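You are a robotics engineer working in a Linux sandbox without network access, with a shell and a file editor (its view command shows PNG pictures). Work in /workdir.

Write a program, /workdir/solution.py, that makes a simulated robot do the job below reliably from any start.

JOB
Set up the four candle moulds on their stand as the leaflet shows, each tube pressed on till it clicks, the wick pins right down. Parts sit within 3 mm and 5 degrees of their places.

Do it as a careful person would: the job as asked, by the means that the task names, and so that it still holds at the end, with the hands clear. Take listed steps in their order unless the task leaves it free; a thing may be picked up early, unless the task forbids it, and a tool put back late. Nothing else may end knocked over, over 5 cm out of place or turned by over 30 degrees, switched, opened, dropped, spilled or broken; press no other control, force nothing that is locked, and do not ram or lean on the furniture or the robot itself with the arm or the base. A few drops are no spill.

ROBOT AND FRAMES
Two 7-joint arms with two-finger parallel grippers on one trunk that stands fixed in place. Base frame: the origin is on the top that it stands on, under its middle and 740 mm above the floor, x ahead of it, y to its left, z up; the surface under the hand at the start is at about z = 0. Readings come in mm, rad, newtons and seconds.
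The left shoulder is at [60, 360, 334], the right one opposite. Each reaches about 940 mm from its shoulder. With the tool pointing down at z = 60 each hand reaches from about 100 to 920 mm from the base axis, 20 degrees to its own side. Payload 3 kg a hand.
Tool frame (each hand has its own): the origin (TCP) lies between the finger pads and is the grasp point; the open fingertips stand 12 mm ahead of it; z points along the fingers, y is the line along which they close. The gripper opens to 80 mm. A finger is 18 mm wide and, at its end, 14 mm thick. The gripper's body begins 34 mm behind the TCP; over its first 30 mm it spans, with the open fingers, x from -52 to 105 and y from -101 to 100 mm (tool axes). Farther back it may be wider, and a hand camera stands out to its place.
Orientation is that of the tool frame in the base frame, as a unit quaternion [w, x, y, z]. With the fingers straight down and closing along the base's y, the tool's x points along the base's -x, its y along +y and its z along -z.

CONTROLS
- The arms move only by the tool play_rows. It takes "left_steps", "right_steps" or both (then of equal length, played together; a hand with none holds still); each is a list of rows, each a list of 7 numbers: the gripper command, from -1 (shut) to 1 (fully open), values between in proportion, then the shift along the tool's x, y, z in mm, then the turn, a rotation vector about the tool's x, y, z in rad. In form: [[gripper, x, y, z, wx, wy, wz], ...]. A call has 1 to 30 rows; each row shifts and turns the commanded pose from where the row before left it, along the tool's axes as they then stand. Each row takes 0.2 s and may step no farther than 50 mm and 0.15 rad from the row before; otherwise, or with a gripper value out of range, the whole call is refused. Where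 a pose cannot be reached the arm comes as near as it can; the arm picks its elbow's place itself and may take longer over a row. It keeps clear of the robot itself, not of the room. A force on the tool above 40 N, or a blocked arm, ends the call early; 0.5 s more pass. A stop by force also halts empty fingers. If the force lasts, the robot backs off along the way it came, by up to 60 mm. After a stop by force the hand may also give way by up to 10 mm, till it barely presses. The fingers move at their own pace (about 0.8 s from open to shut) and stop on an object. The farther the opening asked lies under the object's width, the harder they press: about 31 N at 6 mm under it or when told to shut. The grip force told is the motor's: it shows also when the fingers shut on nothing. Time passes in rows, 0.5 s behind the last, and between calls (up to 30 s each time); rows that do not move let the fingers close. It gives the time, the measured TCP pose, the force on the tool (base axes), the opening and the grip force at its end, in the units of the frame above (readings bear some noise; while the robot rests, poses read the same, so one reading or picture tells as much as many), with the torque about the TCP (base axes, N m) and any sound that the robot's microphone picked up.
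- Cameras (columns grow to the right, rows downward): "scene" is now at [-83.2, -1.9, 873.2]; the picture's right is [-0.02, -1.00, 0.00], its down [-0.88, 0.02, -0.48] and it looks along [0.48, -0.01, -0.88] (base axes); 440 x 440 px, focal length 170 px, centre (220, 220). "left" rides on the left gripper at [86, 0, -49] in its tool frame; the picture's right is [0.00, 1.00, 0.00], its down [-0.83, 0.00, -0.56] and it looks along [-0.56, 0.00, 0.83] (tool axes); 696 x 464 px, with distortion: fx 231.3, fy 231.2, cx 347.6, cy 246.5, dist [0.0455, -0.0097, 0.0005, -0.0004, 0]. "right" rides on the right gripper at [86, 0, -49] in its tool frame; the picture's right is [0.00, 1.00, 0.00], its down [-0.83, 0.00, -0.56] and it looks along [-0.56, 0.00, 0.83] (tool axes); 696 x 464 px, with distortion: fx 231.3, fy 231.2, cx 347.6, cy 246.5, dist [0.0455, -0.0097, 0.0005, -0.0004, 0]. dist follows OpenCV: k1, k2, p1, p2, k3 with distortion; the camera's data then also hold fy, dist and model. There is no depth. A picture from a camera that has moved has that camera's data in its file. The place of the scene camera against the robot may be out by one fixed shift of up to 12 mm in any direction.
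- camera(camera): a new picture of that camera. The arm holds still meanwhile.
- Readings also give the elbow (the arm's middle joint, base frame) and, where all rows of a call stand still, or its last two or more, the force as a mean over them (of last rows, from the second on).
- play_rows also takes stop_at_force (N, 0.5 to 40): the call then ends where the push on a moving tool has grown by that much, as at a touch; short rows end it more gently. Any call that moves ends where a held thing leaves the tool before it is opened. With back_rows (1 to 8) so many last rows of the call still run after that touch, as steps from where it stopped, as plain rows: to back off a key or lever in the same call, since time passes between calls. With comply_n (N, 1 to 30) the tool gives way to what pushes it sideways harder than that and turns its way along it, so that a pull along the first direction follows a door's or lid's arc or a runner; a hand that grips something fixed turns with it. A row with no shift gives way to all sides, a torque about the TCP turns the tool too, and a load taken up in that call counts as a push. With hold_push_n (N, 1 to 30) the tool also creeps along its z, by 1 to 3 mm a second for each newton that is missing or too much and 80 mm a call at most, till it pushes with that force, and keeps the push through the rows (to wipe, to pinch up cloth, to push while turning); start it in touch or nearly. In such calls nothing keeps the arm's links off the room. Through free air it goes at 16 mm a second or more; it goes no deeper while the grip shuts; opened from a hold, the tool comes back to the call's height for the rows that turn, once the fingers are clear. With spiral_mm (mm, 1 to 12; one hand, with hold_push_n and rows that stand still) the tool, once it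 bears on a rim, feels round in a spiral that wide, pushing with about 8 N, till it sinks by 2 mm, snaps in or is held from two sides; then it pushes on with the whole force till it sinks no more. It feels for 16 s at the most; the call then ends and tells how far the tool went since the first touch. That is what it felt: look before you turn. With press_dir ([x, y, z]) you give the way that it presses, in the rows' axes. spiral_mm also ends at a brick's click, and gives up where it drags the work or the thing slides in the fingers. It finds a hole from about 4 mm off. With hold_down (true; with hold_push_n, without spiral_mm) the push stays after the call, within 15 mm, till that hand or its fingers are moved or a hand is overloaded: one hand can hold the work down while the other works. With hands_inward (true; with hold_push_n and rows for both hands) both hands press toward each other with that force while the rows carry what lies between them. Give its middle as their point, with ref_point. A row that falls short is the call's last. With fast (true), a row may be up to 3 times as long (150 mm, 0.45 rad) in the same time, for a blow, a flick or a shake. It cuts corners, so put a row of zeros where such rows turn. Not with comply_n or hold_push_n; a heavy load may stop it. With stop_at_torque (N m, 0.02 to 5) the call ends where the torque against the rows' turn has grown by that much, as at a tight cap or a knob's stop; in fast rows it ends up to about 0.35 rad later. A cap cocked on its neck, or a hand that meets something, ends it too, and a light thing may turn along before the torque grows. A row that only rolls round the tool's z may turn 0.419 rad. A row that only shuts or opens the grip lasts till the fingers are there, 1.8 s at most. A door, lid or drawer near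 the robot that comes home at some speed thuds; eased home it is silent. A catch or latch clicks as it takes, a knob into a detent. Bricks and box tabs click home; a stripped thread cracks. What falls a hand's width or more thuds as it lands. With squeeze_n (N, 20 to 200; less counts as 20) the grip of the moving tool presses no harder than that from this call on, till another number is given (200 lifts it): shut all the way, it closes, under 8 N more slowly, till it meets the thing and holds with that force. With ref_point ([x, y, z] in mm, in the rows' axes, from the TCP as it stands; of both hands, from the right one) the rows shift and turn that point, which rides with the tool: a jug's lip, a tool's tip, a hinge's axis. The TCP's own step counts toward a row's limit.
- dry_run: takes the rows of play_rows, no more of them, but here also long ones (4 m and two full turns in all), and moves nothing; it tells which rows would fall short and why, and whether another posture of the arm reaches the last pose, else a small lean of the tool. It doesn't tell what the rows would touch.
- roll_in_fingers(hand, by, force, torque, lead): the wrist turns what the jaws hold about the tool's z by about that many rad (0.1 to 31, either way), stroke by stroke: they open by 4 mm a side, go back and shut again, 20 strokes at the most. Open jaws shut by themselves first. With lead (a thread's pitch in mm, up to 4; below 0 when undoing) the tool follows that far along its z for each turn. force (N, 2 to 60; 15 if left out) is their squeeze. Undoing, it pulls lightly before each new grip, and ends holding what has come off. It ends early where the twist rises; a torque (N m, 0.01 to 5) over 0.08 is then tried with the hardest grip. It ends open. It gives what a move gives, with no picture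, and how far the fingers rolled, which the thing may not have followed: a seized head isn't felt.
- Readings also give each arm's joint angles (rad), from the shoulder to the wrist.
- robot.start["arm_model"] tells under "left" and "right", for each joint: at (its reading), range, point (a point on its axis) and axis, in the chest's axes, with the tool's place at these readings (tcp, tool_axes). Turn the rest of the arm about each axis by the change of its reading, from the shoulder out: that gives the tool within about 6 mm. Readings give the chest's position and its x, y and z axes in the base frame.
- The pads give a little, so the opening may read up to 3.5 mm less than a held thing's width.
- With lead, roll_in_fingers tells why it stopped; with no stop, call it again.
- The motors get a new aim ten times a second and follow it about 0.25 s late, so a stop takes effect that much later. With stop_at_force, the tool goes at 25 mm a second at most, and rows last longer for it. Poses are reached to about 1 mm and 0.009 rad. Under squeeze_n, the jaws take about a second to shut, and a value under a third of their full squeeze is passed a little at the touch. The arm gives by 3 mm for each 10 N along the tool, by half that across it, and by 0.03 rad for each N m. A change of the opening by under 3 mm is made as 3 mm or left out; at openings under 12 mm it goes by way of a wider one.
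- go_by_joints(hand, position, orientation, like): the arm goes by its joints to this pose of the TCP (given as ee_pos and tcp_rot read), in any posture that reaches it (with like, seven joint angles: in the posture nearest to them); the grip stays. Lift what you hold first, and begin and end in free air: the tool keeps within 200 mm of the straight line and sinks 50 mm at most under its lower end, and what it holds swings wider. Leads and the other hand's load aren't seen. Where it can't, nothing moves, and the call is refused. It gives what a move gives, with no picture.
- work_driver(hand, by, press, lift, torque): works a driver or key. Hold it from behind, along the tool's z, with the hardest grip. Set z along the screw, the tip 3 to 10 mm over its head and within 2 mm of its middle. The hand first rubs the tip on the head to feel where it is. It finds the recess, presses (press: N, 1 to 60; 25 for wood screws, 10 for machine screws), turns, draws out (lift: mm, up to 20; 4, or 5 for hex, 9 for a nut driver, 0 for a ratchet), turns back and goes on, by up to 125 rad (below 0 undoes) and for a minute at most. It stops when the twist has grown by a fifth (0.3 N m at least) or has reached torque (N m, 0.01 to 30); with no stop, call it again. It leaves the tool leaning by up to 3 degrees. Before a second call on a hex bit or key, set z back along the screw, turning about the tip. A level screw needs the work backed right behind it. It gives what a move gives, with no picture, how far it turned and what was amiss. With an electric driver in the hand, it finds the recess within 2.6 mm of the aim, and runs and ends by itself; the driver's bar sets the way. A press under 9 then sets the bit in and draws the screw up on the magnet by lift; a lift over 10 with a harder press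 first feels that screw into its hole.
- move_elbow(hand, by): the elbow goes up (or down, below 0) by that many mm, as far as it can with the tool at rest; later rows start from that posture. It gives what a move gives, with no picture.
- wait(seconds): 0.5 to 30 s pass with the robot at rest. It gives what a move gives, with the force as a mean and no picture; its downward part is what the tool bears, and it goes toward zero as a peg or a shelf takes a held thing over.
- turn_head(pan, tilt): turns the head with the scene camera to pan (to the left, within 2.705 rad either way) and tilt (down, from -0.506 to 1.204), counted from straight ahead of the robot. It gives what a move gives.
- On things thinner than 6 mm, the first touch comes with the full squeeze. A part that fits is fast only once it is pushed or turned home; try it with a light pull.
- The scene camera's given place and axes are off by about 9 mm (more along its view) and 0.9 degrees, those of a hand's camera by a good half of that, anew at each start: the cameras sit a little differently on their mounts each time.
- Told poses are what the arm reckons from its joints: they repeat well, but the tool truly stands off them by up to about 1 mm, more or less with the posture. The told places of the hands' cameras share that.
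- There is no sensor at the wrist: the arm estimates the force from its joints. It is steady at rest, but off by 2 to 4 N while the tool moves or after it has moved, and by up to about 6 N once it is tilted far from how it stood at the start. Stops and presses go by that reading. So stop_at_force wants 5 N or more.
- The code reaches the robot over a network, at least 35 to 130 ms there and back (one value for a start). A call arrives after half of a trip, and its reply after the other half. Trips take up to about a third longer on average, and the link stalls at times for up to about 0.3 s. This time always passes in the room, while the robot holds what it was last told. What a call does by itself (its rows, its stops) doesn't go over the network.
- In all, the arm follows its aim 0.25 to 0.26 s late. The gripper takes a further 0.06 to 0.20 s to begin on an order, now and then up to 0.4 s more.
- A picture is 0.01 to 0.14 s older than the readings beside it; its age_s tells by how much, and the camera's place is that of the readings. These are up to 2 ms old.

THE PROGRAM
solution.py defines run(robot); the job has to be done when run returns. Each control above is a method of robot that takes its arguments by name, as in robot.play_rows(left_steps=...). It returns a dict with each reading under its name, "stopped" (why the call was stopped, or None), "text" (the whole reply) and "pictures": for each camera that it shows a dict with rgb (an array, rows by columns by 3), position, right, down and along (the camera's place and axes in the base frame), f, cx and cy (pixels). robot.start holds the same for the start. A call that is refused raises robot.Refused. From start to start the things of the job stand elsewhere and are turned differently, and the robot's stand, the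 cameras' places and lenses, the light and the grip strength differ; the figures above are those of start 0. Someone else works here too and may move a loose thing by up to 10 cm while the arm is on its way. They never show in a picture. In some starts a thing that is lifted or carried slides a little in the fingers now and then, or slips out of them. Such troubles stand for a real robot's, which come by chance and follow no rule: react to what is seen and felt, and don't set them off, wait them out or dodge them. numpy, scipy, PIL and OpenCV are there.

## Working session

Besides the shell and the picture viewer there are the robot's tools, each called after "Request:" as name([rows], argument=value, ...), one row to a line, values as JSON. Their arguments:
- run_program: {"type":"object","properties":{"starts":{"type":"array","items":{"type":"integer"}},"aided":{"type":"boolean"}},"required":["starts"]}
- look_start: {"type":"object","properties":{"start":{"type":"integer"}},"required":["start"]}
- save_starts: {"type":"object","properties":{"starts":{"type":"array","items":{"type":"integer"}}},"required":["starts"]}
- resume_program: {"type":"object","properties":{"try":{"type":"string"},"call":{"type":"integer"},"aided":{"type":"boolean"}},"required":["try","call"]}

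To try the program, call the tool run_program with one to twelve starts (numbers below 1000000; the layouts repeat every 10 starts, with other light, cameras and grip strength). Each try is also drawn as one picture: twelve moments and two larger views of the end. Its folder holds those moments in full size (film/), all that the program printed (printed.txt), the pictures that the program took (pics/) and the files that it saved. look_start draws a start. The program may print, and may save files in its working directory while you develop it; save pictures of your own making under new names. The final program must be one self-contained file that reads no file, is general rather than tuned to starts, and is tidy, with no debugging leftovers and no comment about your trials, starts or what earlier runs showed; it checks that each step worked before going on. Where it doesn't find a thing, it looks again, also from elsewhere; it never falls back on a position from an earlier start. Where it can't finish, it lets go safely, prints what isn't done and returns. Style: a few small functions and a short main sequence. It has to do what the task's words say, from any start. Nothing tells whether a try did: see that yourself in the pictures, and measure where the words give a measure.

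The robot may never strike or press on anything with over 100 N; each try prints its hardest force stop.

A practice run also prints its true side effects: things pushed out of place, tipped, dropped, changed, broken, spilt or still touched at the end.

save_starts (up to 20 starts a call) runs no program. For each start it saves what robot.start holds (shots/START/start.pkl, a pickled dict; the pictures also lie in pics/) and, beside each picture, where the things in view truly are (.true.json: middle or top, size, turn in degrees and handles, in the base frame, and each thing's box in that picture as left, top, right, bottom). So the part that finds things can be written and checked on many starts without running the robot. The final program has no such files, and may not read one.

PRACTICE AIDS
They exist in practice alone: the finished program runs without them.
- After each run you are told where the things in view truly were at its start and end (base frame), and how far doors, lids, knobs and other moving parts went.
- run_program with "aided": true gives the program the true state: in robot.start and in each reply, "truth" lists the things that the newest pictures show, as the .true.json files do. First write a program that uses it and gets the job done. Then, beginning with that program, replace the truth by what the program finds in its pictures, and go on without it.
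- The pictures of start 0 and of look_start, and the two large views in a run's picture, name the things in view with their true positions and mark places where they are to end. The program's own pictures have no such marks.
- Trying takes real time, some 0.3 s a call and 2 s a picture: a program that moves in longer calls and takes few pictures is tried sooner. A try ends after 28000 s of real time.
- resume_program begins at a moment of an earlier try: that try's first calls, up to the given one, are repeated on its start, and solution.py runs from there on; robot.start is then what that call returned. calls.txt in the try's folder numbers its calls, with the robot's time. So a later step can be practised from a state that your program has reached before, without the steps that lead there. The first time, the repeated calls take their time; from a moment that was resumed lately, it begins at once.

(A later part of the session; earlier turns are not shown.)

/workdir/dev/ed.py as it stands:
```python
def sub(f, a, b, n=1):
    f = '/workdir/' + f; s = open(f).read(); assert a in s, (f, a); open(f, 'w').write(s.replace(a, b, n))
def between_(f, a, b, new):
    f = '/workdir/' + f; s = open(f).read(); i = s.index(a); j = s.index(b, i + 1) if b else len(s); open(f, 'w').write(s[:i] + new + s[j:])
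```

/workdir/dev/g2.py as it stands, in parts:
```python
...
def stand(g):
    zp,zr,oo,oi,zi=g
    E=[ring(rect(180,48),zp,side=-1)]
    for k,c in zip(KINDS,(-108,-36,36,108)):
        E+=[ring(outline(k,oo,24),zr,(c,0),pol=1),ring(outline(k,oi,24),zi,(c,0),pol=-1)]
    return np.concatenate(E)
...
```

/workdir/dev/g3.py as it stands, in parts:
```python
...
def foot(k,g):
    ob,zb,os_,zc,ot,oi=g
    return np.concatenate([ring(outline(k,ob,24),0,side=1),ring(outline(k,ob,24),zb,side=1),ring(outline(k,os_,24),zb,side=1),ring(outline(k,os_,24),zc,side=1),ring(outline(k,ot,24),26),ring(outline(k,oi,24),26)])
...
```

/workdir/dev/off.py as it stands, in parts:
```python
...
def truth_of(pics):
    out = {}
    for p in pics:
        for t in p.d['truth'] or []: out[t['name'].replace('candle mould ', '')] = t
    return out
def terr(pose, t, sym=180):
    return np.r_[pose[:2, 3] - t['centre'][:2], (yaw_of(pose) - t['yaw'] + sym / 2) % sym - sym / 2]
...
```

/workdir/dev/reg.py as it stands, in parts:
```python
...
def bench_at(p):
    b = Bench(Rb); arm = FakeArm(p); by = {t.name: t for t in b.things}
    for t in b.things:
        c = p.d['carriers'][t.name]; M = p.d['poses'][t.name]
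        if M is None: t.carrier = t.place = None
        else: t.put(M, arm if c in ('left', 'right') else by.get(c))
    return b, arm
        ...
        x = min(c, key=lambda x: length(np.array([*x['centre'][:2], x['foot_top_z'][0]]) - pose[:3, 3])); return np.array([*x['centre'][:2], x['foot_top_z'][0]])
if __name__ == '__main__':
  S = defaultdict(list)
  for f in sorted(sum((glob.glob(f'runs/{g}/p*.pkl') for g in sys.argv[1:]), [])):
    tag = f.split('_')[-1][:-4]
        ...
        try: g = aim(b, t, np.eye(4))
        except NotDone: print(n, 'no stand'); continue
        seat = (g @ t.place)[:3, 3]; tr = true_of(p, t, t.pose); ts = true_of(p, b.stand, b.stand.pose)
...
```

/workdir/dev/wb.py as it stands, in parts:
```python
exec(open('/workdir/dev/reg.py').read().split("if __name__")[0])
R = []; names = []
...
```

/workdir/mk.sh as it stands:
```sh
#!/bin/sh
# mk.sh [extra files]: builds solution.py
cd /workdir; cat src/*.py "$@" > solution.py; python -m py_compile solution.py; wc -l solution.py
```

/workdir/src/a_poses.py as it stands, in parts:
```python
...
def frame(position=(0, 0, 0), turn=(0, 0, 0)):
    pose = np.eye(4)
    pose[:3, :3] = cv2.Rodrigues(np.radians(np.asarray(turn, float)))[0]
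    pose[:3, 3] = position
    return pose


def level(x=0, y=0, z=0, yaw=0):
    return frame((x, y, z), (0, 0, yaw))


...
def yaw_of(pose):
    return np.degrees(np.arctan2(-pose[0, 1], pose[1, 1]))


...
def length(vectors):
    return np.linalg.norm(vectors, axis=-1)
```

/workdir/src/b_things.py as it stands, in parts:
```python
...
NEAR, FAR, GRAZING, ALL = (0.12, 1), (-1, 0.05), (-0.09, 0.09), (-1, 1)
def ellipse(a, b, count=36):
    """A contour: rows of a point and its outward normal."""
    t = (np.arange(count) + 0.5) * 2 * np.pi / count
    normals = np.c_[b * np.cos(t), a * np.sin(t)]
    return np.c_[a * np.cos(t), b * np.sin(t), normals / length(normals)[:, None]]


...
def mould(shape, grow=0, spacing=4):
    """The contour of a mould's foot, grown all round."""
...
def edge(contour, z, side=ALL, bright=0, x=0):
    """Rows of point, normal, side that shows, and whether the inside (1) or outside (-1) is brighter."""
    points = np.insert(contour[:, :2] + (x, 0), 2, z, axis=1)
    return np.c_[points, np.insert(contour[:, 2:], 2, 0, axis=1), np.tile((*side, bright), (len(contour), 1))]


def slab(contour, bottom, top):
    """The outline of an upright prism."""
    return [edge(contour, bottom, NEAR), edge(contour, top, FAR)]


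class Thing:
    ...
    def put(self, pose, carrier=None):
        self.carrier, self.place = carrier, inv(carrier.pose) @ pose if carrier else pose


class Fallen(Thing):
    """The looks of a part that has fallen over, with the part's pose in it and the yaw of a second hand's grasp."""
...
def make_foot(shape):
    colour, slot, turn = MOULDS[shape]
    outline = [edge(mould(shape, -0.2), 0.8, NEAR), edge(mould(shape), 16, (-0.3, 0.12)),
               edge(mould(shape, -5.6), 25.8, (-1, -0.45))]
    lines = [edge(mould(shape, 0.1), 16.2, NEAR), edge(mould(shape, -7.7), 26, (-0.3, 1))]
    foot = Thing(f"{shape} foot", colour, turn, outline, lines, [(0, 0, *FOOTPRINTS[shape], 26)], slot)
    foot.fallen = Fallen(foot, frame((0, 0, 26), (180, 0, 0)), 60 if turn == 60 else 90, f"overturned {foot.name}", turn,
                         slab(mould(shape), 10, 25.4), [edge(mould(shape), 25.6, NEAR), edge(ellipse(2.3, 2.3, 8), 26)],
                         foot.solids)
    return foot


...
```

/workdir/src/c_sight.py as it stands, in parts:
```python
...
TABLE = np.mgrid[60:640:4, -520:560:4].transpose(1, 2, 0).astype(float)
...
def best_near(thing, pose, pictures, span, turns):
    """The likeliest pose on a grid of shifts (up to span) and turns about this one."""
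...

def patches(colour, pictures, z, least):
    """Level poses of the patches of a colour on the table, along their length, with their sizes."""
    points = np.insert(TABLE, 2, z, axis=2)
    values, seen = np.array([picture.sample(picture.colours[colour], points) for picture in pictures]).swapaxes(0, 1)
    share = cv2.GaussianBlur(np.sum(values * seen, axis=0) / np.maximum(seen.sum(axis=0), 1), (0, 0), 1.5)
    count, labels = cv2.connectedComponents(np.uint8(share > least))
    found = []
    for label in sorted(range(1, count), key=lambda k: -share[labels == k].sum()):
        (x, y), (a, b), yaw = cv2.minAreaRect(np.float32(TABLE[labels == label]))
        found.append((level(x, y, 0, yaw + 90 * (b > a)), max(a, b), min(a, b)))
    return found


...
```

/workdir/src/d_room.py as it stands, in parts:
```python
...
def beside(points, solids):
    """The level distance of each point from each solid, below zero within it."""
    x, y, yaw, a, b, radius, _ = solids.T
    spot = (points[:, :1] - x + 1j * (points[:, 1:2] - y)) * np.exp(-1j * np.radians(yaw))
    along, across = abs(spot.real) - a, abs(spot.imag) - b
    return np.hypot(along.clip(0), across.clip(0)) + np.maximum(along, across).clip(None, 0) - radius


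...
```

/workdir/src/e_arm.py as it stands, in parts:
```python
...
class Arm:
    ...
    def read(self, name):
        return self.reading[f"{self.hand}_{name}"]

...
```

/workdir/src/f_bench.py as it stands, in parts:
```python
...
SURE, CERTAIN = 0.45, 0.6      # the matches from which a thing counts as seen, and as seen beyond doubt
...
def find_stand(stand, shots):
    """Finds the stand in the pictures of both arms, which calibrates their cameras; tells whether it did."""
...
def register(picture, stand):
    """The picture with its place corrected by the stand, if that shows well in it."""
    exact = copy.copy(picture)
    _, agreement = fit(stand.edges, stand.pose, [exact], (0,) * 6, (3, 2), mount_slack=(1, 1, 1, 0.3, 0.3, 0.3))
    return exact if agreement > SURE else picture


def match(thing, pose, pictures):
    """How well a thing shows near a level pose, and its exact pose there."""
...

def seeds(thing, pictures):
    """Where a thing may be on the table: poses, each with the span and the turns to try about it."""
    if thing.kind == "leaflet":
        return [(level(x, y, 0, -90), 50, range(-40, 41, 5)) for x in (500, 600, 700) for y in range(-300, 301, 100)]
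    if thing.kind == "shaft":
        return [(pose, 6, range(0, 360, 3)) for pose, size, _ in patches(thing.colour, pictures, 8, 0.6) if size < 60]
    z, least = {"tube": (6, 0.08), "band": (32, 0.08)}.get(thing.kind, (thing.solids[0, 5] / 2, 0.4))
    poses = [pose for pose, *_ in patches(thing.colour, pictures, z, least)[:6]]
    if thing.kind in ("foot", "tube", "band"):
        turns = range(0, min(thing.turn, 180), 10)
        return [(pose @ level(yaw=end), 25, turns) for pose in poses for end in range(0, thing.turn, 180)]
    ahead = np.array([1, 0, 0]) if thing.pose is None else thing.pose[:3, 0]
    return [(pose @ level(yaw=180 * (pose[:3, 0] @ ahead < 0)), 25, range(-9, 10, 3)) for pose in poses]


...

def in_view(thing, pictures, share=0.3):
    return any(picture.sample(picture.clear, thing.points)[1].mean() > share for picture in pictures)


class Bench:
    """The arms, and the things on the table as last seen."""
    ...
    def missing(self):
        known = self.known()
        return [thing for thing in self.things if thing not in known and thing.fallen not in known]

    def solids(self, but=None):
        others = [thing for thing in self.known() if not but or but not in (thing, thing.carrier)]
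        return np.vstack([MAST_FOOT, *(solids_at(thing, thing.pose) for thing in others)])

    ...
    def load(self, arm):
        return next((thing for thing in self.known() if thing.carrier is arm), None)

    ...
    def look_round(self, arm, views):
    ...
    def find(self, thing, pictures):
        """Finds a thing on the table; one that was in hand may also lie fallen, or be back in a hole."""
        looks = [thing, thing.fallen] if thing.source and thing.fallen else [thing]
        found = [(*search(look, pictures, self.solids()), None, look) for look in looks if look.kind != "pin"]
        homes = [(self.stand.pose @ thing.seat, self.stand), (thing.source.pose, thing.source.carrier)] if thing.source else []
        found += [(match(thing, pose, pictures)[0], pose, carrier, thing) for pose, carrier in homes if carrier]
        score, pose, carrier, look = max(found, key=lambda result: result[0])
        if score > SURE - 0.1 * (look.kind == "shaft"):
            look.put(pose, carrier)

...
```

```bash
cd /workdir; cat > /tmp/e.py <<'EOF'
exec(open('/workdir/dev/ed.py').read())
sub('src/c_sight.py', '''def patches(colour, pictures, z, least):
    """Level poses of the patches of a colour on the table, along their length, with their sizes."""''',
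'''def patches(colour, pictures, z, least, free=True):
    """Level poses of the patches of a colour on the free table, along their length, with their sizes."""''')
sub('src/c_sight.py', '''np.uint8(share > least)''', '''np.uint8((share > least) & free)''')
between_('src/f_bench.py', 'def seeds(', 'def in_view', '''def seeds(thing, pictures, solids):
    """Where a thing may be on the table: poses, each with the span and the turns to try about it."""
    if thing.kind == "leaflet":
        return [(level(x, y, 0, -90), 50, range(-40, 41, 5)) for x in (500, 600, 700) for y in range(-300, 301, 100)]
    free = beside(TABLE.reshape(-1, 2), solids).min(axis=1).reshape(TABLE.shape[:2]) > 6
    if thing.kind == "shaft":
        heads = patches(thing.colour, pictures, 8, 0.6, free)
        return [(pose, 6, range(0, 360, 3)) for pose, size, _ in heads if size < 60]
    z, least = {"tube": (6, 0.08), "band": (32, 0.08)}.get(thing.kind, (thing.solids[0, 5] / 2, 0.4))
    poses = [pose for pose, *_ in patches(thing.colour, pictures, z, least, free)[:6]]
    if thing.kind in ("foot", "tube", "band"):
        turns = range(0, min(thing.turn, 180), 10)
        return [(pose @ level(yaw=end), 25, turns) for pose in poses for end in range(0, thing.turn, 180)]
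    ahead = np.array([1, 0, 0]) if thing.pose is None else thing.pose[:3, 0]
    return [(pose @ level(yaw=180 * (pose[:3, 0] @ ahead < 0)), 25, range(-9, 10, 3)) for pose in poses]


def search(thing, pictures, solids):
    """The best match for a thing anywhere on the table between some solids, and its pose."""
    found = [(0, None)]
    for pose, span, turns in seeds(thing, pictures, solids)[:21]:
        _, pose = best_near(thing, pose, pictures, span, turns)
        score, pose = best_near(thing, pose, pictures, 5, range(-4, 5))
        if score > 0.05 and beside(pose[None, :, 3], solids).min() > 0:
            found.append(match(thing, pose, pictures))
    return max(found, key=lambda result: result[0])


''')
sub('src/f_bench.py', '''        homes = [(self.stand.pose @ thing.seat, self.stand), (thing.source.pose, thing.source.carrier)] if thing.source else []
        found += [(match(thing, pose, pictures)[0], pose, carrier, thing) for pose, carrier in homes if carrier]
''', '''        if thing.source:
            homes = (self.stand.pose @ thing.seat, self.stand), (thing.source.pose, thing.source.carrier)
            found += [(match(thing, pose, pictures)[0], pose, carrier, thing) for pose, carrier in homes if carrier]
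''')
sub('src/b_things.py', '''    foot.fallen = Fallen(foot, frame((0, 0, 26), (180, 0, 0)), 60 if turn == 60 else 90, f"overturned {foot.name}", turn,
                         slab(mould(shape), 10, 25.4), [edge(mould(shape), 25.6, NEAR), edge(ellipse(2.3, 2.3, 8), 26)],
                         foot.solids)
''', '''    underside = [edge(mould(shape), 25.6, NEAR), edge(ellipse(2.3, 2.3, 8), 26)]
    foot.fallen = Fallen(foot, frame((0, 0, 26), (180, 0, 0)), 60 if turn == 60 else 90, f"overturned {foot.name}",
                         turn, slab(mould(shape), 10, 25.4), underside, foot.solids)
''')
EOF
python /tmp/e.py
cat > dev/t11.py <<'EOF'
exec(open('/workdir/dev/reg.py').read().split("if __name__")[0])
fs = sorted(glob.glob('runs/041_start8/p*look_round.pkl'))
for k in (0, 16, 32, 48):
    P = [load(f) for f in fs[k:k + 10]]; b, arm = bench_at(P[-1]); P = [register(p, b.stand) for p in P]; t = b.pins[0].fallen
    s, q = search(t, P, b.solids()); print(k, f'{s:.2f}', None if q is None else (q[:2, 3], round(yaw_of(q))))
EOF
python dev/t11.py | sed 's/array//g'
cat > dev/t12.py <<'EOF'
# first survey of saved runs, offline
exec(open('/workdir/dev/reg.py').read().split("if __name__")[0])
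for run in sorted(sum((glob.glob(f'runs/{g}') for g in sys.argv[1:]), [])):
    P = [load(f, np.eye(4)) for f in sorted(glob.glob(run + '/p00*look_round.pkl'))]; b = Bench(Rb); T = truth_of(P)
    shots = {a: [p for p in P if p.d['cam'] == a.hand] for a in b.arms}
    if not find_stand(b.stand, shots): print(run, 'no stand'); continue
    P = [register(p, b.stand) for p in P]; out = []; low = 1
    for t in b.missing():
        if t.carrier: continue
        s, q = search(t, P, b.solids())
        if s > SURE: t.put(q)
        e = length(terr(q, T[t.name])[:2]) if q is not None and t.name in T else -1
        if s < 0.6 or e > (25 if t.kind == 'leaflet' else 3): out.append(f'{t.name} {s:.2f} {e:.1f}')
    print(run[5:], out)
EOF
python dev/t12.py '034_*' > /tmp/a1.txt & python dev/t12.py '038_*' > /tmp/a2.txt; wait; cat /tmp/a1.txt /tmp/a2.txt
```

```text
0 0.35 (([362.3 , 181.89]), 38)
16 0.37 (([362.66, 182.63]), 38)
32 0.35 (([362.46, 182.1 ]), 37)
48 0.36 (([363.64, 185.21]), 40)
034_start130 []
034_start131 []
034_start132 []
034_start133 []
034_start134 []
034_start135 ['hexagonal foot 0.92 3.1']
034_start136 []
034_start137 []
034_start138 []
034_start139 []
038_start140 []
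038_start141 []
038_start142 []
038_start143 ['pin block 0.94 4.9', 'round foot 0.91 3.4', 'square foot 0.87 3.9', 'hexagonal foot 0.92 5.1', 'oval foot 0.94 4.6']
038_start144 []
038_start145 []
038_start146 ['round tube 0.71 3.2', 'square tube 0.77 3.1']
038_start147 []
038_start148 []
038_start149 []
```

```bash
cd /workdir; cat > /tmp/e.py <<'EOF'
exec(open('/workdir/dev/ed.py').read())
sub('src/f_bench.py', '''        heads = patches(thing.colour, pictures, 8, 0.6, free)
        return [(pose, 6, range(0, 360, 3)) for pose, size, _ in heads if size < 60]
''', '''        heads = [pose for pose, size, _ in patches(thing.colour, pictures, 8, 0.6, free) if size < 60]
        return [(pose, 6, range(yaw, yaw + 60, 3)) for pose in heads[:6] for yaw in range(0, 360, 60)]
''')
sub('src/f_bench.py', '''seeds(thing, pictures, solids)[:21]:''', '''seeds(thing, pictures, solids):''')
EOF
python /tmp/e.py; time python dev/t11.py | sed 's/array//g'; grep -l "fallen pin" runs/0[23]*/log.txt | tr '\n' ' '
```

```text
0 0.48 (([364.24, 185.38]), -124)
16 0.47 (([363.09, 184.09]), -124)
32 0.46 (([362.04, 182.13]), -124)
48 0.47 (([362.24, 182.34]), -124)
runs/023_start8/log.txt 
real	0m33.383s
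user	0m33.052s
sys	0m0.488s
```

```bash
cd /workdir; awk 'length>120{print FILENAME":"FNR": "length}' src/*.py; ./mk.sh dev/trace.py
```

```text
1362 solution.py
```

Request:
run_program(starts=[150,151,152,153,154,155,156,157,158,159], aided=true)

```text
start 150: the program ran to its end; ended at 674 s after 584 calls; force stops 0; side effects: none; picture: runs/042_start150/film.png
truly, at the start (base frame, mm): candle mould stand middle [322.0, 34.0, 70.0], turned -88.0 degrees; round foot middle [466.0, 178.0, 13.0], turned -63.0 degrees; square foot middle [297.0, 291.0, 13.0], turned -84.0 degrees; hexagonal foot middle [345.0, 366.0, 13.0], turned -77.0 degrees; oval foot middle [412.0, 369.0, 13.0], turned -86.0 degrees; wick bar middle [203.0, 129.0, 7.0], turned -95.0 degrees; wick pin middle [564.0, 365.0, 77.0], turned -122.0 degrees; wick pin middle [543.0, 331.0, 77.0], turned -122.0 degrees; wick pin middle [522.0, 296.0, 77.0], turned -122.0 degrees; wick pin middle [501.0, 262.0, 77.0], turned -122.0 degrees; round tube middle [192.0, -282.0, 40.0], turned -105.0 degrees; square tube middle [365.0, -338.0, 40.0], turned -111.0 degrees; hexagonal tube middle [227.0, -177.0, 40.0], turned -87.0 degrees; oval tube middle [246.0, -287.0, 40.0], turned -84.0 degrees; leaflet middle [552.0, -106.0, 133.0], turned -89.0 degrees; pin block middle [531.0, 313.0, 25.0], turned -122.0 degrees
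truly, at the end (base frame, mm): candle mould stand middle [322.0, 34.0, 70.0], turned -88.0 degrees; round foot middle [317.0, 141.0, 24.0], turned -27.0 degrees; square foot middle [320.0, 69.0, 24.0], turned 92.0 degrees; hexagonal foot middle [323.0, -2.0, 24.0], turned -148.0 degrees; oval foot middle [326.0, -75.0, 24.0], turned -88.0 degrees; wick bar middle [322.0, 34.0, 129.0], turned -88.0 degrees; wick pin middle [326.0, -74.0, 84.0], turned 78.0 degrees; wick pin middle [323.0, -2.0, 83.0], turned -88.0 degrees; wick pin middle [320.0, 69.0, 83.0], turned -87.0 degrees; round tube middle [317.0, 141.0, 67.0], turned -167.0 degrees; square tube middle [320.0, 69.0, 67.0], turned 3.0 degrees; hexagonal tube middle [323.0, -2.0, 67.0], turned -148.0 degrees; oval tube middle [326.0, -75.0, 67.0], turned -88.0 degrees
All four moulds are set up.

start 151: the program ran to its end; ended at 712 s after 598 calls; force stops 0; side effects: none; picture: runs/042_start151/film.png
truly, at the start (base frame, mm): candle mould stand middle [301.0, 39.0, 70.0], turned -98.0 degrees; round foot middle [363.0, 272.0, 13.0], turned -105.0 degrees; square foot middle [257.0, 264.0, 13.0], turned -95.0 degrees; hexagonal foot middle [352.0, 385.0, 13.0], turned -109.0 degrees; oval foot middle [255.0, 397.0, 13.0], turned -107.0 degrees; wick pin middle [471.0, 410.0, 77.0], turned -87.0 degrees; wick pin middle [473.0, 370.0, 77.0], turned -88.0 degrees; wick pin middle [475.0, 330.0, 77.0], turned -87.0 degrees; wick pin middle [477.0, 290.0, 77.0], turned -87.0 degrees; square tube middle [452.0, -275.0, 40.0], turned -98.0 degrees; hexagonal tube middle [276.0, -227.0, 40.0], turned -103.0 degrees; oval tube middle [365.0, -220.0, 40.0], turned -113.0 degrees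; leaflet middle [588.0, 21.0, 133.0], turned -76.0 degrees; pin block middle [473.0, 349.0, 25.0], turned -87.0 degrees
truly, at the end (base frame, mm): candle mould stand middle [301.0, 39.0, 70.0], turned -98.0 degrees; round foot middle [316.0, 147.0, 24.0], turned 175.0 degrees; square foot middle [306.0, 76.0, 24.0], turned -98.0 degrees; hexagonal foot middle [297.0, 4.0, 24.0], turned 142.0 degrees; oval foot middle [288.0, -68.0, 24.0], turned -97.0 degrees; wick bar middle [302.0, 39.0, 129.0], turned -97.0 degrees; wick pin middle [288.0, -67.0, 83.0], turned -98.0 degrees; wick pin middle [297.0, 3.0, 83.0], turned -122.0 degrees; round tube middle [316.0, 147.0, 67.0], turned -158.0 degrees; square tube middle [306.0, 76.0, 67.0], turned -8.0 degrees; hexagonal tube middle [297.0, 4.0, 67.0], turned -158.0 degrees; oval tube middle [288.0, -68.0, 67.0], turned -97.0 degrees
Trouble: a part slipped out of the left hand.
All four moulds are set up.

start 152: the program ran to its end; ended at 669 s after 617 calls; force stops 0; side effects: none; picture: runs/042_start152/film.png
truly, at the start (base frame, mm): candle mould stand middle [307.0, 25.0, 70.0], turned -87.0 degrees; round foot middle [351.0, 264.0, 13.0], turned -104.0 degrees; hexagonal foot middle [347.0, 364.0, 13.0], turned -76.0 degrees; wick pin middle [477.0, 359.0, 77.0], turned -103.0 degrees; wick pin middle [468.0, 320.0, 77.0], turned -103.0 degrees; wick pin middle [459.0, 281.0, 77.0], turned -103.0 degrees; wick pin middle [450.0, 242.0, 77.0], turned -103.0 degrees; round tube middle [207.0, -250.0, 40.0], turned -121.0 degrees; square tube middle [368.0, -354.0, 40.0], turned -84.0 degrees; hexagonal tube middle [296.0, -221.0, 40.0], turned -96.0 degrees; oval tube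 middle [372.0, -269.0, 40.0], turned -61.0 degrees; leaflet middle [584.0, -72.0, 133.0], turned -76.0 degrees; pin block middle [463.0, 300.0, 25.0], turned -103.0 degrees
truly, at the end (base frame, mm): candle mould stand middle [307.0, 25.0, 70.0], turned -87.0 degrees; round foot middle [300.0, 133.0, 24.0], turned -78.0 degrees; square foot middle [305.0, 61.0, 24.0], turned -87.0 degrees; hexagonal foot middle [309.0, -11.0, 24.0], turned -147.0 degrees; oval foot middle [314.0, -83.0, 24.0], turned -87.0 degrees; wick bar middle [307.0, 25.0, 129.0], turned -87.0 degrees; wick pin middle [313.0, -82.0, 84.0], turned -87.0 degrees; wick pin middle [309.0, -10.0, 84.0], turned -86.0 degrees; wick pin middle [305.0, 62.0, 84.0], turned -87.0 degrees; round tube middle [300.0, 133.0, 67.0], turned -164.0 degrees; square tube middle [305.0, 61.0, 67.0], turned 3.0 degrees; hexagonal tube middle [309.0, -11.0, 67.0], turned -27.0 degrees; oval tube middle [314.0, -83.0, 67.0], turned 93.0 degrees
Trouble: a part slipped out of the right hand.
All four moulds are set up.

start 153: the program ran to its end; ended at 694 s after 621 calls; force stops 0; side effects: none; picture: runs/042_start153/film.png
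truly, at the start (base frame, mm): candle mould stand middle [295.0, 4.0, 70.0], turned -84.0 degrees; round foot middle [367.0, 261.0, 13.0], turned -105.0 degrees; square foot middle [231.0, 233.0, 13.0], turned -66.0 degrees; hexagonal foot middle [368.0, 382.0, 13.0], turned -125.0 degrees; oval foot middle [267.0, 342.0, 13.0], turned -117.0 degrees; wick bar middle [168.0, -20.0, 7.0], turned -80.0 degrees; wick pin middle [461.0, 369.0, 77.0], turned -55.0 degrees; wick pin middle [483.0, 336.0, 77.0], turned -55.0 degrees; wick pin middle [506.0, 303.0, 77.0], turned -55.0 degrees; wick pin middle [529.0, 270.0, 77.0], turned -55.0 degrees; round tube middle [226.0, -276.0, 40.0], turned -111.0 degrees; square tube middle [348.0, -346.0, 40.0], turned -98.0 degrees; hexagonal tube middle [309.0, -253.0, 40.0], turned -91.0 degrees; oval tube middle [378.0, -249.0, 40.0], turned -95.0 degrees; leaflet middle [578.0, -11.0, 133.0], turned -108.0 degrees; pin block middle [495.0, 318.0, 25.0], turned -55.0 degrees
truly, at the end (base frame, mm): candle mould stand middle [295.0, 4.0, 70.0], turned -84.0 degrees; round foot middle [285.0, 112.0, 24.0], turned -136.0 degrees; square foot middle [292.0, 41.0, 24.0], turned -84.0 degrees; hexagonal foot middle [299.0, -31.0, 24.0], turned 156.0 degrees; oval foot middle [305.0, -103.0, 24.0], turned -86.0 degrees; wick bar middle [296.0, 4.0, 129.0], turned -84.0 degrees; wick pin middle [292.0, 40.0, 83.0], turned -85.0 degrees; wick pin middle [299.0, -31.0, 83.0], turned -85.0 degrees; wick pin middle [306.0, -103.0, 83.0], turned -101.0 degrees; round tube middle [285.0, 112.0, 67.0], turned -158.0 degrees; square tube middle [292.0, 41.0, 67.0], turned 6.0 degrees; hexagonal tube middle [299.0, -31.0, 67.0],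 turned -145.0 degrees; oval tube middle [305.0, -103.0, 67.0], turned -85.0 degrees
All four moulds are set up.

start 154: the program ran to its end; ended at 703 s after 752 calls; force stops 0; side effects: none; picture: runs/042_start154/film.png
truly, at the start (base frame, mm): candle mould stand middle [292.0, 49.0, 70.0], turned -92.0 degrees; round foot middle [376.0, 285.0, 13.0], turned -74.0 degrees; square foot middle [152.0, 247.0, 13.0], turned -124.0 degrees; hexagonal foot middle [423.0, 365.0, 13.0], turned -100.0 degrees; oval foot middle [190.0, 341.0, 13.0], turned -83.0 degrees; wick bar middle [186.0, 11.0, 7.0], turned -86.0 degrees; wick pin middle [530.0, 406.0, 77.0], turned -100.0 degrees; wick pin middle [523.0, 367.0, 77.0], turned -100.0 degrees; wick pin middle [516.0, 327.0, 77.0], turned -100.0 degrees; wick pin middle [509.0, 288.0, 77.0], turned -100.0 degrees; round tube middle [170.0, -292.0, 40.0], turned -113.0 degrees; square tube middle [438.0, -239.0, 40.0], turned -126.0 degrees; hexagonal tube middle [259.0, -184.0, 40.0], turned -79.0 degrees; oval tube middle [443.0, -153.0, 40.0], turned -126.0 degrees; hexagonal candle middle [660.0, -380.0, 41.0], turned -90.0 degrees; square candle middle [660.0, -460.0, 41.0], turned -70.0 degrees
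truly, at the end (base frame, mm): candle mould stand middle [292.0, 49.0, 70.0], turned -92.0 degrees; round foot middle [295.0, 157.0, 24.0], turned -69.0 degrees; square foot middle [293.0, 85.0, 24.0], turned 178.0 degrees; hexagonal foot middle [291.0, 13.0, 24.0], turned -152.0 degrees; oval foot middle [290.0, -59.0, 24.0], turned -92.0 degrees; wick bar middle [292.0, 49.0, 129.0], turned -92.0 degrees; wick pin middle [289.0, -59.0, 83.0], turned -91.0 degrees; wick pin middle [291.0, 14.0, 83.0], turned -77.0 degrees; round tube middle [295.0, 157.0, 67.0], turned -160.0 degrees; square tube middle [293.0, 85.0, 67.0], turned -92.0 degrees; hexagonal tube middle [291.0, 13.0, 67.0], turned -92.0 degrees; oval tube middle [290.0, -59.0, 67.0], turned -92.0 degrees
All four moulds are set up.

start 155: the program ran to its end; ended at 703 s after 595 calls; force stops 0; side effects: none; picture: runs/042_start155/film.png
truly, at the start (base frame, mm): candle mould stand middle [265.0, 39.0, 70.0], turned -94.0 degrees; round foot middle [311.0, 288.0, 13.0], turned -92.0 degrees; square foot middle [222.0, 287.0, 13.0], turned -72.0 degrees; hexagonal foot middle [314.0, 397.0, 13.0], turned -74.0 degrees; oval foot middle [214.0, 405.0, 13.0], turned -118.0 degrees; wick bar middle [141.0, 56.0, 7.0], turned -97.0 degrees; wick pin middle [451.0, 377.0, 77.0], turned -104.0 degrees; wick pin middle [442.0, 339.0, 77.0], turned -104.0 degrees; wick pin middle [432.0, 300.0, 77.0], turned -104.0 degrees; wick pin middle [423.0, 261.0, 77.0], turned -104.0 degrees; round tube middle [296.0, -308.0, 40.0], turned -107.0 degrees; square tube middle [409.0, -276.0, 40.0], turned -85.0 degrees; hexagonal tube middle [185.0, -210.0, 40.0], turned -123.0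 degrees; oval tube middle [335.0, -206.0, 40.0], turned -84.0 degrees; leaflet middle [575.0, -87.0, 133.0], turned -90.0 degrees; pin block middle [436.0, 318.0, 25.0], turned -104.0 degrees
truly, at the end (base frame, mm): candle mould stand middle [265.0, 39.0, 70.0], turned -94.0 degrees; round foot middle [273.0, 147.0, 24.0], turned -86.0 degrees; square foot middle [268.0, 75.0, 24.0], turned -94.0 degrees; hexagonal foot middle [263.0, 4.0, 24.0], turned -154.0 degrees; oval foot middle [258.0, -68.0, 24.0], turned -94.0 degrees; wick bar middle [265.0, 40.0, 129.0], turned -94.0 degrees; wick pin middle [258.0, -67.0, 84.0], turned -94.0 degrees; wick pin middle [263.0, 5.0, 84.0], turned -94.0 degrees; round tube middle [273.0, 147.0, 67.0], turned 175.0 degrees; square tube middle [268.0, 75.0, 67.0], turned -4.0 degrees; hexagonal tube middle [263.0, 4.0, 67.0], turned -34.0 degrees; oval tube middle [258.0, -68.0, 67.0], turned -94.0 degrees
All four moulds are set up.

start 156: the program ran to its end; ended at 759 s after 741 calls; force stops 0; side effects: none; picture: runs/042_start156/film.png
truly, at the start (base frame, mm): candle mould stand middle [257.0, 0.0, 70.0], turned -99.0 degrees; round foot middle [301.0, 253.0, 13.0], turned -77.0 degrees; square foot middle [223.0, 276.0, 13.0], turned -112.0 degrees; hexagonal foot middle [318.0, 345.0, 13.0], turned -85.0 degrees; oval foot middle [145.0, 243.0, 13.0], turned -59.0 degrees; wick bar middle [133.0, -51.0, 7.0], turned -94.0 degrees; wick pin middle [405.0, 385.0, 77.0], turned -65.0 degrees; wick pin middle [422.0, 349.0, 77.0], turned -65.0 degrees; wick pin middle [439.0, 313.0, 77.0], turned -65.0 degrees; wick pin middle [456.0, 277.0, 77.0], turned -65.0 degrees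; round tube middle [186.0, -297.0, 40.0], turned -102.0 degrees; square tube middle [419.0, -338.0, 40.0], turned -119.0 degrees; hexagonal tube middle [233.0, -252.0, 40.0], turned -81.0 degrees; oval tube middle [406.0, -217.0, 40.0], turned -109.0 degrees; leaflet middle [575.0, -122.0, 133.0], turned -90.0 degrees; pin block middle [430.0, 330.0, 25.0], turned -65.0 degrees
truly, at the end (base frame, mm): candle mould stand middle [257.0, 0.0, 70.0], turned -99.0 degrees; round foot middle [274.0, 107.0, 24.0], turned -56.0 degrees; square foot middle [262.0, 36.0, 24.0], turned 171.0 degrees; hexagonal foot middle [251.0, -35.0, 24.0], turned -99.0 degrees; oval foot middle [240.0, -107.0, 24.0], turned 80.0 degrees; wick bar middle [257.0, 0.0, 129.0], turned 81.0 degrees; wick pin middle [274.0, 107.0, 83.0], turned -115.0 degrees; wick pin middle [263.0, 36.0, 83.0], turned -98.0 degrees; wick pin middle [252.0, -36.0, 83.0], turned -98.0 degrees; wick pin middle [240.0, -107.0, 83.0], turned -128.0 degrees; round tube middle [274.0, 107.0, 67.0], turned -165.0 degrees; square tube middle [262.0, 36.0, 67.0], turned -99.0 degrees; hexagonal tube middle [251.0, -35.0, 67.0], turned -159.0 degrees; oval tube middle [240.0, -107.0, 67.0], turned -98.0 degrees
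Trouble: the round tube was not seen.
All four moulds are set up.

start 157: the program ran to its end; ended at 603 s after 551 calls; force stops 0; side effects: none; picture: runs/042_start157/film.png
truly, at the start (base frame, mm): candle mould stand middle [331.0, 21.0, 70.0], turned -94.0 degrees; round foot middle [373.0, 267.0, 13.0], turned -81.0 degrees; square foot middle [299.0, 264.0, 13.0], turned -57.0 degrees; hexagonal foot middle [370.0, 354.0, 13.0], turned -75.0 degrees; oval foot middle [252.0, 395.0, 13.0], turned -96.0 degrees; wick bar middle [213.0, 127.0, 7.0], turned -88.0 degrees; wick pin middle [455.0, 319.0, 77.0], turned -91.0 degrees; wick pin middle [455.0, 279.0, 77.0], turned -91.0 degrees; wick pin middle [454.0, 239.0, 77.0], turned -91.0 degrees; wick pin middle [453.0, 199.0, 77.0], turned -91.0 degrees; round tube middle [226.0, -329.0, 40.0], turned -97.0 degrees; square tube middle [349.0, -300.0, 40.0], turned -96.0 degrees; hexagonal tube middle [202.0, -243.0, 40.0], turned -116.0 degrees; oval tube middle [329.0, -208.0, 40.0], turned -96.0 degrees; leaflet middle [563.0, -93.0, 133.0], turned -106.0 degrees; pin block middle [453.0, 258.0, 25.0], turned -91.0 degrees
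truly, at the end (base frame, mm): candle mould stand middle [331.0, 21.0, 70.0], turned -94.0 degrees; round foot middle [338.0, 128.0, 24.0], turned 5.0 degrees; square foot middle [333.0, 56.0, 24.0], turned -94.0 degrees; hexagonal foot middle [329.0, -16.0, 24.0], turned -154.0 degrees; oval foot middle [324.0, -88.0, 24.0], turned -93.0 degrees; wick bar middle [331.0, 21.0, 129.0], turned -94.0 degrees; wick pin middle [324.0, -87.0, 84.0], turned -79.0 degrees; wick pin middle [329.0, -15.0, 83.0], turned -95.0 degrees; wick pin middle [333.0, 56.0, 83.0], turned -94.0 degrees; round tube middle [338.0, 128.0, 67.0], turned -129.0 degrees; square tube middle [333.0, 56.0, 67.0], turned -4.0 degrees; hexagonal tube middle [329.0, -16.0, 67.0], turned -94.0 degrees; oval tube middle [324.0, -88.0, 67.0], turned -94.0 degrees
All four moulds are set up.

start 158: the program ran to its end; ended at 973 s after 871 calls; force stops 0; side effects: none; picture: runs/042_start158/film.png
truly, at the start (base frame, mm): candle mould stand middle [294.0, 51.0, 70.0], turned -92.0 degrees; round foot middle [363.0, 297.0, 13.0], turned -97.0 degrees; square foot middle [283.0, 329.0, 13.0], turned -59.0 degrees; hexagonal foot middle [371.0, 418.0, 13.0], turned -85.0 degrees; oval foot middle [197.0, 369.0, 13.0], turned -102.0 degrees; wick bar middle [170.0, 40.0, 7.0], turned -77.0 degrees; wick pin middle [447.0, 410.0, 77.0], turned -55.0 degrees; wick pin middle [470.0, 378.0, 77.0], turned -55.0 degrees; wick pin middle [493.0, 345.0, 77.0], turned -55.0 degrees; wick pin middle [516.0, 312.0, 77.0], turned -55.0 degrees; round tube middle [236.0, -306.0, 40.0], turned -123.0 degrees; square tube middle [348.0, -299.0, 40.0], turned -69.0 degrees;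 hexagonal tube middle [196.0, -189.0, 40.0], turned -74.0 degrees; oval tube middle [305.0, -175.0, 40.0], turned -87.0 degrees; leaflet middle [573.0, -22.0, 133.0], turned -108.0 degrees; pin block middle [481.0, 360.0, 25.0], turned -55.0 degrees
truly, at the end (base frame, mm): candle mould stand middle [294.0, 51.0, 70.0], turned -92.0 degrees; round foot middle [298.0, 159.0, 24.0], turned -75.0 degrees; square foot middle [295.0, 87.0, 24.0], turned -92.0 degrees; hexagonal foot middle [293.0, 15.0, 24.0], turned -152.0 degrees; oval foot middle [290.0, -57.0, 24.0], turned -92.0 degrees; wick bar middle [294.0, 51.0, 129.0], turned -92.0 degrees; wick pin middle [295.0, 87.0, 83.0], turned -92.0 degrees; wick pin middle [293.0, 16.0, 83.0], turned -91.0 degrees; wick pin middle [291.0, -56.0, 83.0], turned -107.0 degrees; round tube middle [298.0, 159.0, 67.0], turned -165.0 degrees; square tube middle [295.0, 87.0, 67.0], turned -2.0 degrees; hexagonal tube middle [293.0, 15.0, 67.0], turned 28.0 degrees; oval tube middle [290.0, -57.0, 67.0], turned 88.0 degrees
Trouble: the left hand did not get where it should.
Trouble: the left hand did not get where it should.
All four moulds are set up.

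start 159: the program ran to its end; ended at 616 s after 558 calls; force stops 0; side effects: none; picture: runs/042_start159/film.png
truly, at the start (base frame, mm): candle mould stand middle [324.0, 18.0, 70.0], turned -80.0 degrees; round foot middle [467.0, 173.0, 13.0], turned -76.0 degrees; square foot middle [175.0, 228.0, 13.0], turned -66.0 degrees; hexagonal foot middle [382.0, 301.0, 13.0], turned -91.0 degrees; oval foot middle [287.0, 252.0, 13.0], turned -104.0 degrees; wick bar middle [158.0, -22.0, 7.0], turned -99.0 degrees; wick pin middle [518.0, 364.0, 77.0], turned -95.0 degrees; wick pin middle [515.0, 324.0, 77.0], turned -95.0 degrees; wick pin middle [511.0, 284.0, 77.0], turned -95.0 degrees; wick pin middle [507.0, 244.0, 77.0], turned -95.0 degrees; round tube middle [238.0, -352.0, 40.0], turned -106.0 degrees; square tube middle [350.0, -314.0, 40.0], turned -54.0 degrees; hexagonal tube middle [249.0, -223.0, 40.0], turned -64.0 degrees; oval tube middle [416.0, -216.0, 40.0], turned -79.0 degrees; leaflet middle [576.0, -138.0, 133.0], turned -95.0 degrees; pin block middle [512.0, 303.0, 25.0], turned -95.0 degrees
truly, at the end (base frame, mm): candle mould stand middle [324.0, 18.0, 70.0], turned -80.0 degrees; round foot middle [305.0, 123.0, 24.0], turned -101.0 degrees; square foot middle [317.0, 53.0, 24.0], turned -80.0 degrees; hexagonal foot middle [330.0, -18.0, 24.0], turned -140.0 degrees; oval foot middle [343.0, -89.0, 24.0], turned -80.0 degrees; wick bar middle [324.0, 18.0, 129.0], turned -80.0 degrees; wick pin middle [343.0, -89.0, 84.0], turned -80.0 degrees; wick pin middle [330.0, -18.0, 83.0], turned -79.0 degrees; wick pin middle [317.0, 53.0, 83.0], turned -80.0 degrees; round tube middle [305.0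, 123.0, 67.0], turned 176.0 degrees; square tube middle [317.0, 53.0, 67.0], turned 100.0 degrees; hexagonal tube middle [330.0, -18.0, 67.0], turned -21.0 degrees; oval tube middle [343.0, -89.0, 67.0], turned -80.0 degrees
All four moulds are set up.
```

```bash
cd /workdir; python dev/sum.py '042_*' | cut -c1-220
```

```text
start150  roufL@ squfR@ hexfL ovafL wicbR> routL squtR hextL ovatL> ovatL wicbR roupL squpL hexpL ovapL | minag 0.57 worst 1.5 cpu 72.1 elb 453.9
start151  roufL squfR@ hexfLSLIP# hexfL ovafL> ovafL routL squtR hextL ovatR wicbR roupL squpL hexpL ovapL | minag 0.56 worst 2.0 cpu 51.2 elb 451.1
start152  roufRSLIP# roufR squfR hexfL ovafR> ovafL routL squtR hextL ovatR wicbR roupR squpL hexpL ovapL | minag 0.61 worst 1.4 cpu 57.2 elb 435.0
start153  roufR squfR> squfR squfR@ hexfL ovafR> ovafL wicbR> routL squtR hextL ovatR wicbR roupL squpL hexpL ovapL | minag 0.74 worst 1.4 cpu 77.8 elb 473.2
start154  roufR squfR> squfR squfR hexfL@ ovafR> ovafL wicbL> routL> routL squtR hextL ovatR wicbL roupL squpL hexpL ovapL | minag 0.68 worst 1.8 cpu 91.6 elb 515.1
start155  roufR squfR@ hexfL@ ovafL> ovafL wicbL> routL squtR hextL ovatL wicbL roupR squpL hexpL!119 ovapL | minag 0.51 worst 1.0 cpu 68.8 elb 456.7
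start156  roufR squfR@ hexfR ovafR> ovafR wicbL> routR# routL squtR hextL ovatR wicbR roupL squpL hexpL ovapL | minag 0.66 worst 0.8 cpu 90.3 elb 481.3
start157  roufR squfR> squfR squfR hexfL ovafL> ovafL routL squtR hextL ovatR wicbR roupR squpL hexpL ovapL | minag 0.64 worst 1.4 cpu 51.5 elb 460.0
start158  roufR@ squfR@ hexfL ovafR> ovafL# ovafL# ovafR> ovafL routL squtL hextL ovatL wicbL roupL squpL hexpL ovapL | minag 0.52 worst 0.3 cpu 122. elb 470.9
start159  roufR squfR@ hexfL ovafR> ovafL routL squtL hextL ovatL> ovatR wicbR roupL squpL hexpL ovapL!119 | minag 0.59 worst 1.4 cpu 61.4 elb 439.9
```

```bash
cd /workdir; grep -B7 -m1 "RAISED" runs/042_start156/log.txt | cut -c1-200; echo; grep  "carry_out  <oval foot\|GO FAILED\|~.*reach\|MOVED\|FOUND" runs/042_start158/log.txt | cut -c1-330; echo; for r in 042_start155 042_start159 038_start140; do grep -B4 -A5 -m1 "lower => 1[12][0-9]" runs/$r/log.txt | grep -v "seat_of" | cut -c1-170; done
```

```text
 312.7 #295     ~ [419.0, 141.1, 16.4] [-0.4, 1.6, -0.2] 25.9 stopped in row 5 (left hand): touch
 312.7 #295    lower => -0.01
 313.7 #296    grip left 39.80 => 39.90
 321.2 #389  DRY 76 {'l8O': 66, 'l10O': 4, 'l9O': 6}
 321.2 #389  carry_out  <round tube right cost 71 lean 45 shift 0 askew -0 [ 184.5 -296.    73.8]@-162.7 -> [272.1 107.  100.1]@111.5>
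 346.1 #390   grip right 62.22 => 61.90
 354.3 #395   fit36 match round tube [-0.4 -0.7 -0.2  0.   0.  -0. ] agree 0.83 [ 184.2 -296.7   -0.2]@2.3 ([186.0, -297.0, 40.0], -102.0, 0, 0.0)
 355.8 #397  RAISED in carry_out NotDone('the round tube was not seen')

  86.2 #67    FOUND leaflet [571. -24.   0.]@-107.0 None [('0.94', 'leafl', 'None')]
  86.2 #67    FOUND pin block [479.3 359.8   0. ]@-55.0 None [('0.88', 'pin b', 'None')]
  86.2 #67    FOUND wick bar [169.6  39.5   0. ]@-77.2 None [('0.87', 'wick ', 'None')]
  86.2 #67    FOUND round foot [361.9 296.3   0. ]@100.3 None [('0.79', 'round', 'None')]
  86.2 #67    FOUND square foot [281.5 327.7   0. ]@120.5 None [('0.89', 'squar', 'None')]
  86.2 #67    FOUND hexagonal foot [369.8 416.5   0. ]@95.8 None [('0.87', 'hexag', 'None')]
  86.2 #67    FOUND oval foot [196.3 368.    0. ]@77.9 None [('0.91', 'oval ', 'None')]
  86.2 #67    FOUND round tube [ 236.2 -305.7    0. ]@160.2 None [('0.85', 'round', 'None')]
  86.2 #67    FOUND square tube [ 347.2 -299.     0. ]@-158.5 None [('0.86', 'squar', 'None')]
  86.2 #67    FOUND hexagonal tube [ 195.4 -189.2    0. ]@165.7 None [('0.89', 'hexag', 'None')]
  86.2 #67    FOUND oval tube [ 304.9 -175.2    0. ]@-86.4 None [('0.90', 'oval ', 'None')]
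 230.6 #209  carry_out  <oval foot right cost 143 lean 30 shift -0 askew 90 [202.2 366.8  21.9]@167.9 -> [440.  274.   21.9]@90.0 ASIDE>
 277.6 #267  carry_out  <oval foot left cost 61 lean 20 shift 0 askew -0 [440.7 279.9  21.4]@0.2 -> [290.  -57.6  31.9]@-92.1>
 309.9 #282    GO FAILED left [410.4  94.8 123.4]@-45.5 [ 30.   60.8  -9.8  -6.1  -0.2 -15.4] [-2.457, -0.086, 2.815, 2.822, -0.576, -0.134, 0.443] [-0.6, 1.7, -0.9] ['left hand out of reach, approached as far as the arm can: row 4 (row 4: joint 3 at its end (1 is at the shoulder); short by 4.0 mm and 0.017 rad)']
 399.5 #352   FOUND oval foot [440.2 278.3   0. ]@-178.9 None [('0.91', 'oval ', 'None'), ('0.67', 'overt', 'None'), ('0.15', 'oval ', 'stand')]
 399.5 #384  carry_out  <oval foot left cost 62 lean 20 shift 0 askew -0 [440.2 278.3  21.4]@1.1 -> [290.  -57.6  31.9]@-92.1>
 435.4 #399    GO FAILED left [410.4  95.4 123.3]@-45.6 [ 31.4  63.4 -11.2  -6.1  -0.1 -16.8] [-2.531, -0.08, 2.864, 2.815, -0.648, -0.126, 0.51] [-0.7, 2.2, -1.1] ['left hand out of reach, approached as far as the arm can: row 4 (row 4: joint 3 at its end (1 is at the shoulder); short by 8.0 mm and 0.035 rad)']
 525.8 #469   FOUND oval foot [439.8 278.2   0. ]@-178.0 None [('0.91', 'oval ', 'None'), ('0.69', 'overt', 'None'), ('0.14', 'oval ', 'stand')]
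 525.8 #501  carry_out  <oval foot right cost 86 lean -10 shift 0 askew -0 [439.8 278.2  20.4]@-178.0 -> [400.  240.   20.4]@180.0 ASIDE>
 581.1 #529  carry_out  <oval foot left cost 48 lean 20 shift 0 askew -0 [399.5 240.6  21.4]@-179.9 -> [290.  -57.6  31.9]@-92.1>

 647.9 #554    fit70 weigh [ 0.5  0.1  0.   0.1 -0.1 -0. ] [264.1  40.9 148.4]@-94.5 ([265.0, 40.0], 148.0, -94.0, 0)
 650.7 #556     ~ [262.4, 2.0, 270.5] [0.5, 0.9, 0.1] 14.8 stopped in row 5 (left hand): touch
 650.7 #556    lower => 119.32
 656.6 #557     ~ [262.4, 2.5, 150.7] [-1.0, 1.1, 1.8] 14.8 stopped in row 26 (left hand): touch
 656.6 #557    lower => -0.48
 657.7 #558    grip left 29.94 => 30.00
 658.7 #560    seated => True
 594.6 #543    fit75 weigh [-0.6 -0.2  0.3 -0.   0.1  0. ] [336.4 -55.3 148.7]@-80.2 ([336.0, -55.0], 148.0, -80.0, 1)
 597.1 #545     ~ [343.4, -92.6, 270.4] [-0.4, 0.8, -0.7] 14.8 stopped in row 5 (left hand): touch
 597.1 #545    lower => 119.87
 602.9 #546     ~ [343.6, -92.5, 151.2] [-0.6, 2.7, 0.9] 14.8 stopped in row 26 (left hand): touch
 602.9 #546    lower => 0.67
 603.9 #547    grip left 29.94 => 29.80
 604.8 #549    seated => True
 596.0 #568    fit72 weigh [ 0.1 -0.6 -0.1 -0.2  0.2 -0. ] [324.5 -37.4 148.3]@-87.8 ([324.0, -38.0], 148.0, 93.0, 0)
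 598.5 #570     ~ [326.0, -71.7, 270.6] [1.2, 0.1, 1.6] 14.9 stopped in row 5 (left hand): touch
 598.5 #570    lower => 120.21
 604.4 #571     ~ [326.6, -70.8, 150.7] [1.1, -0.7, 2.6] 14.9 stopped in row 26 (left hand): touch
 604.4 #571    lower => 0.31
 605.4 #572    grip left 29.94 => 30.00
 606.4 #574    seated => True
```

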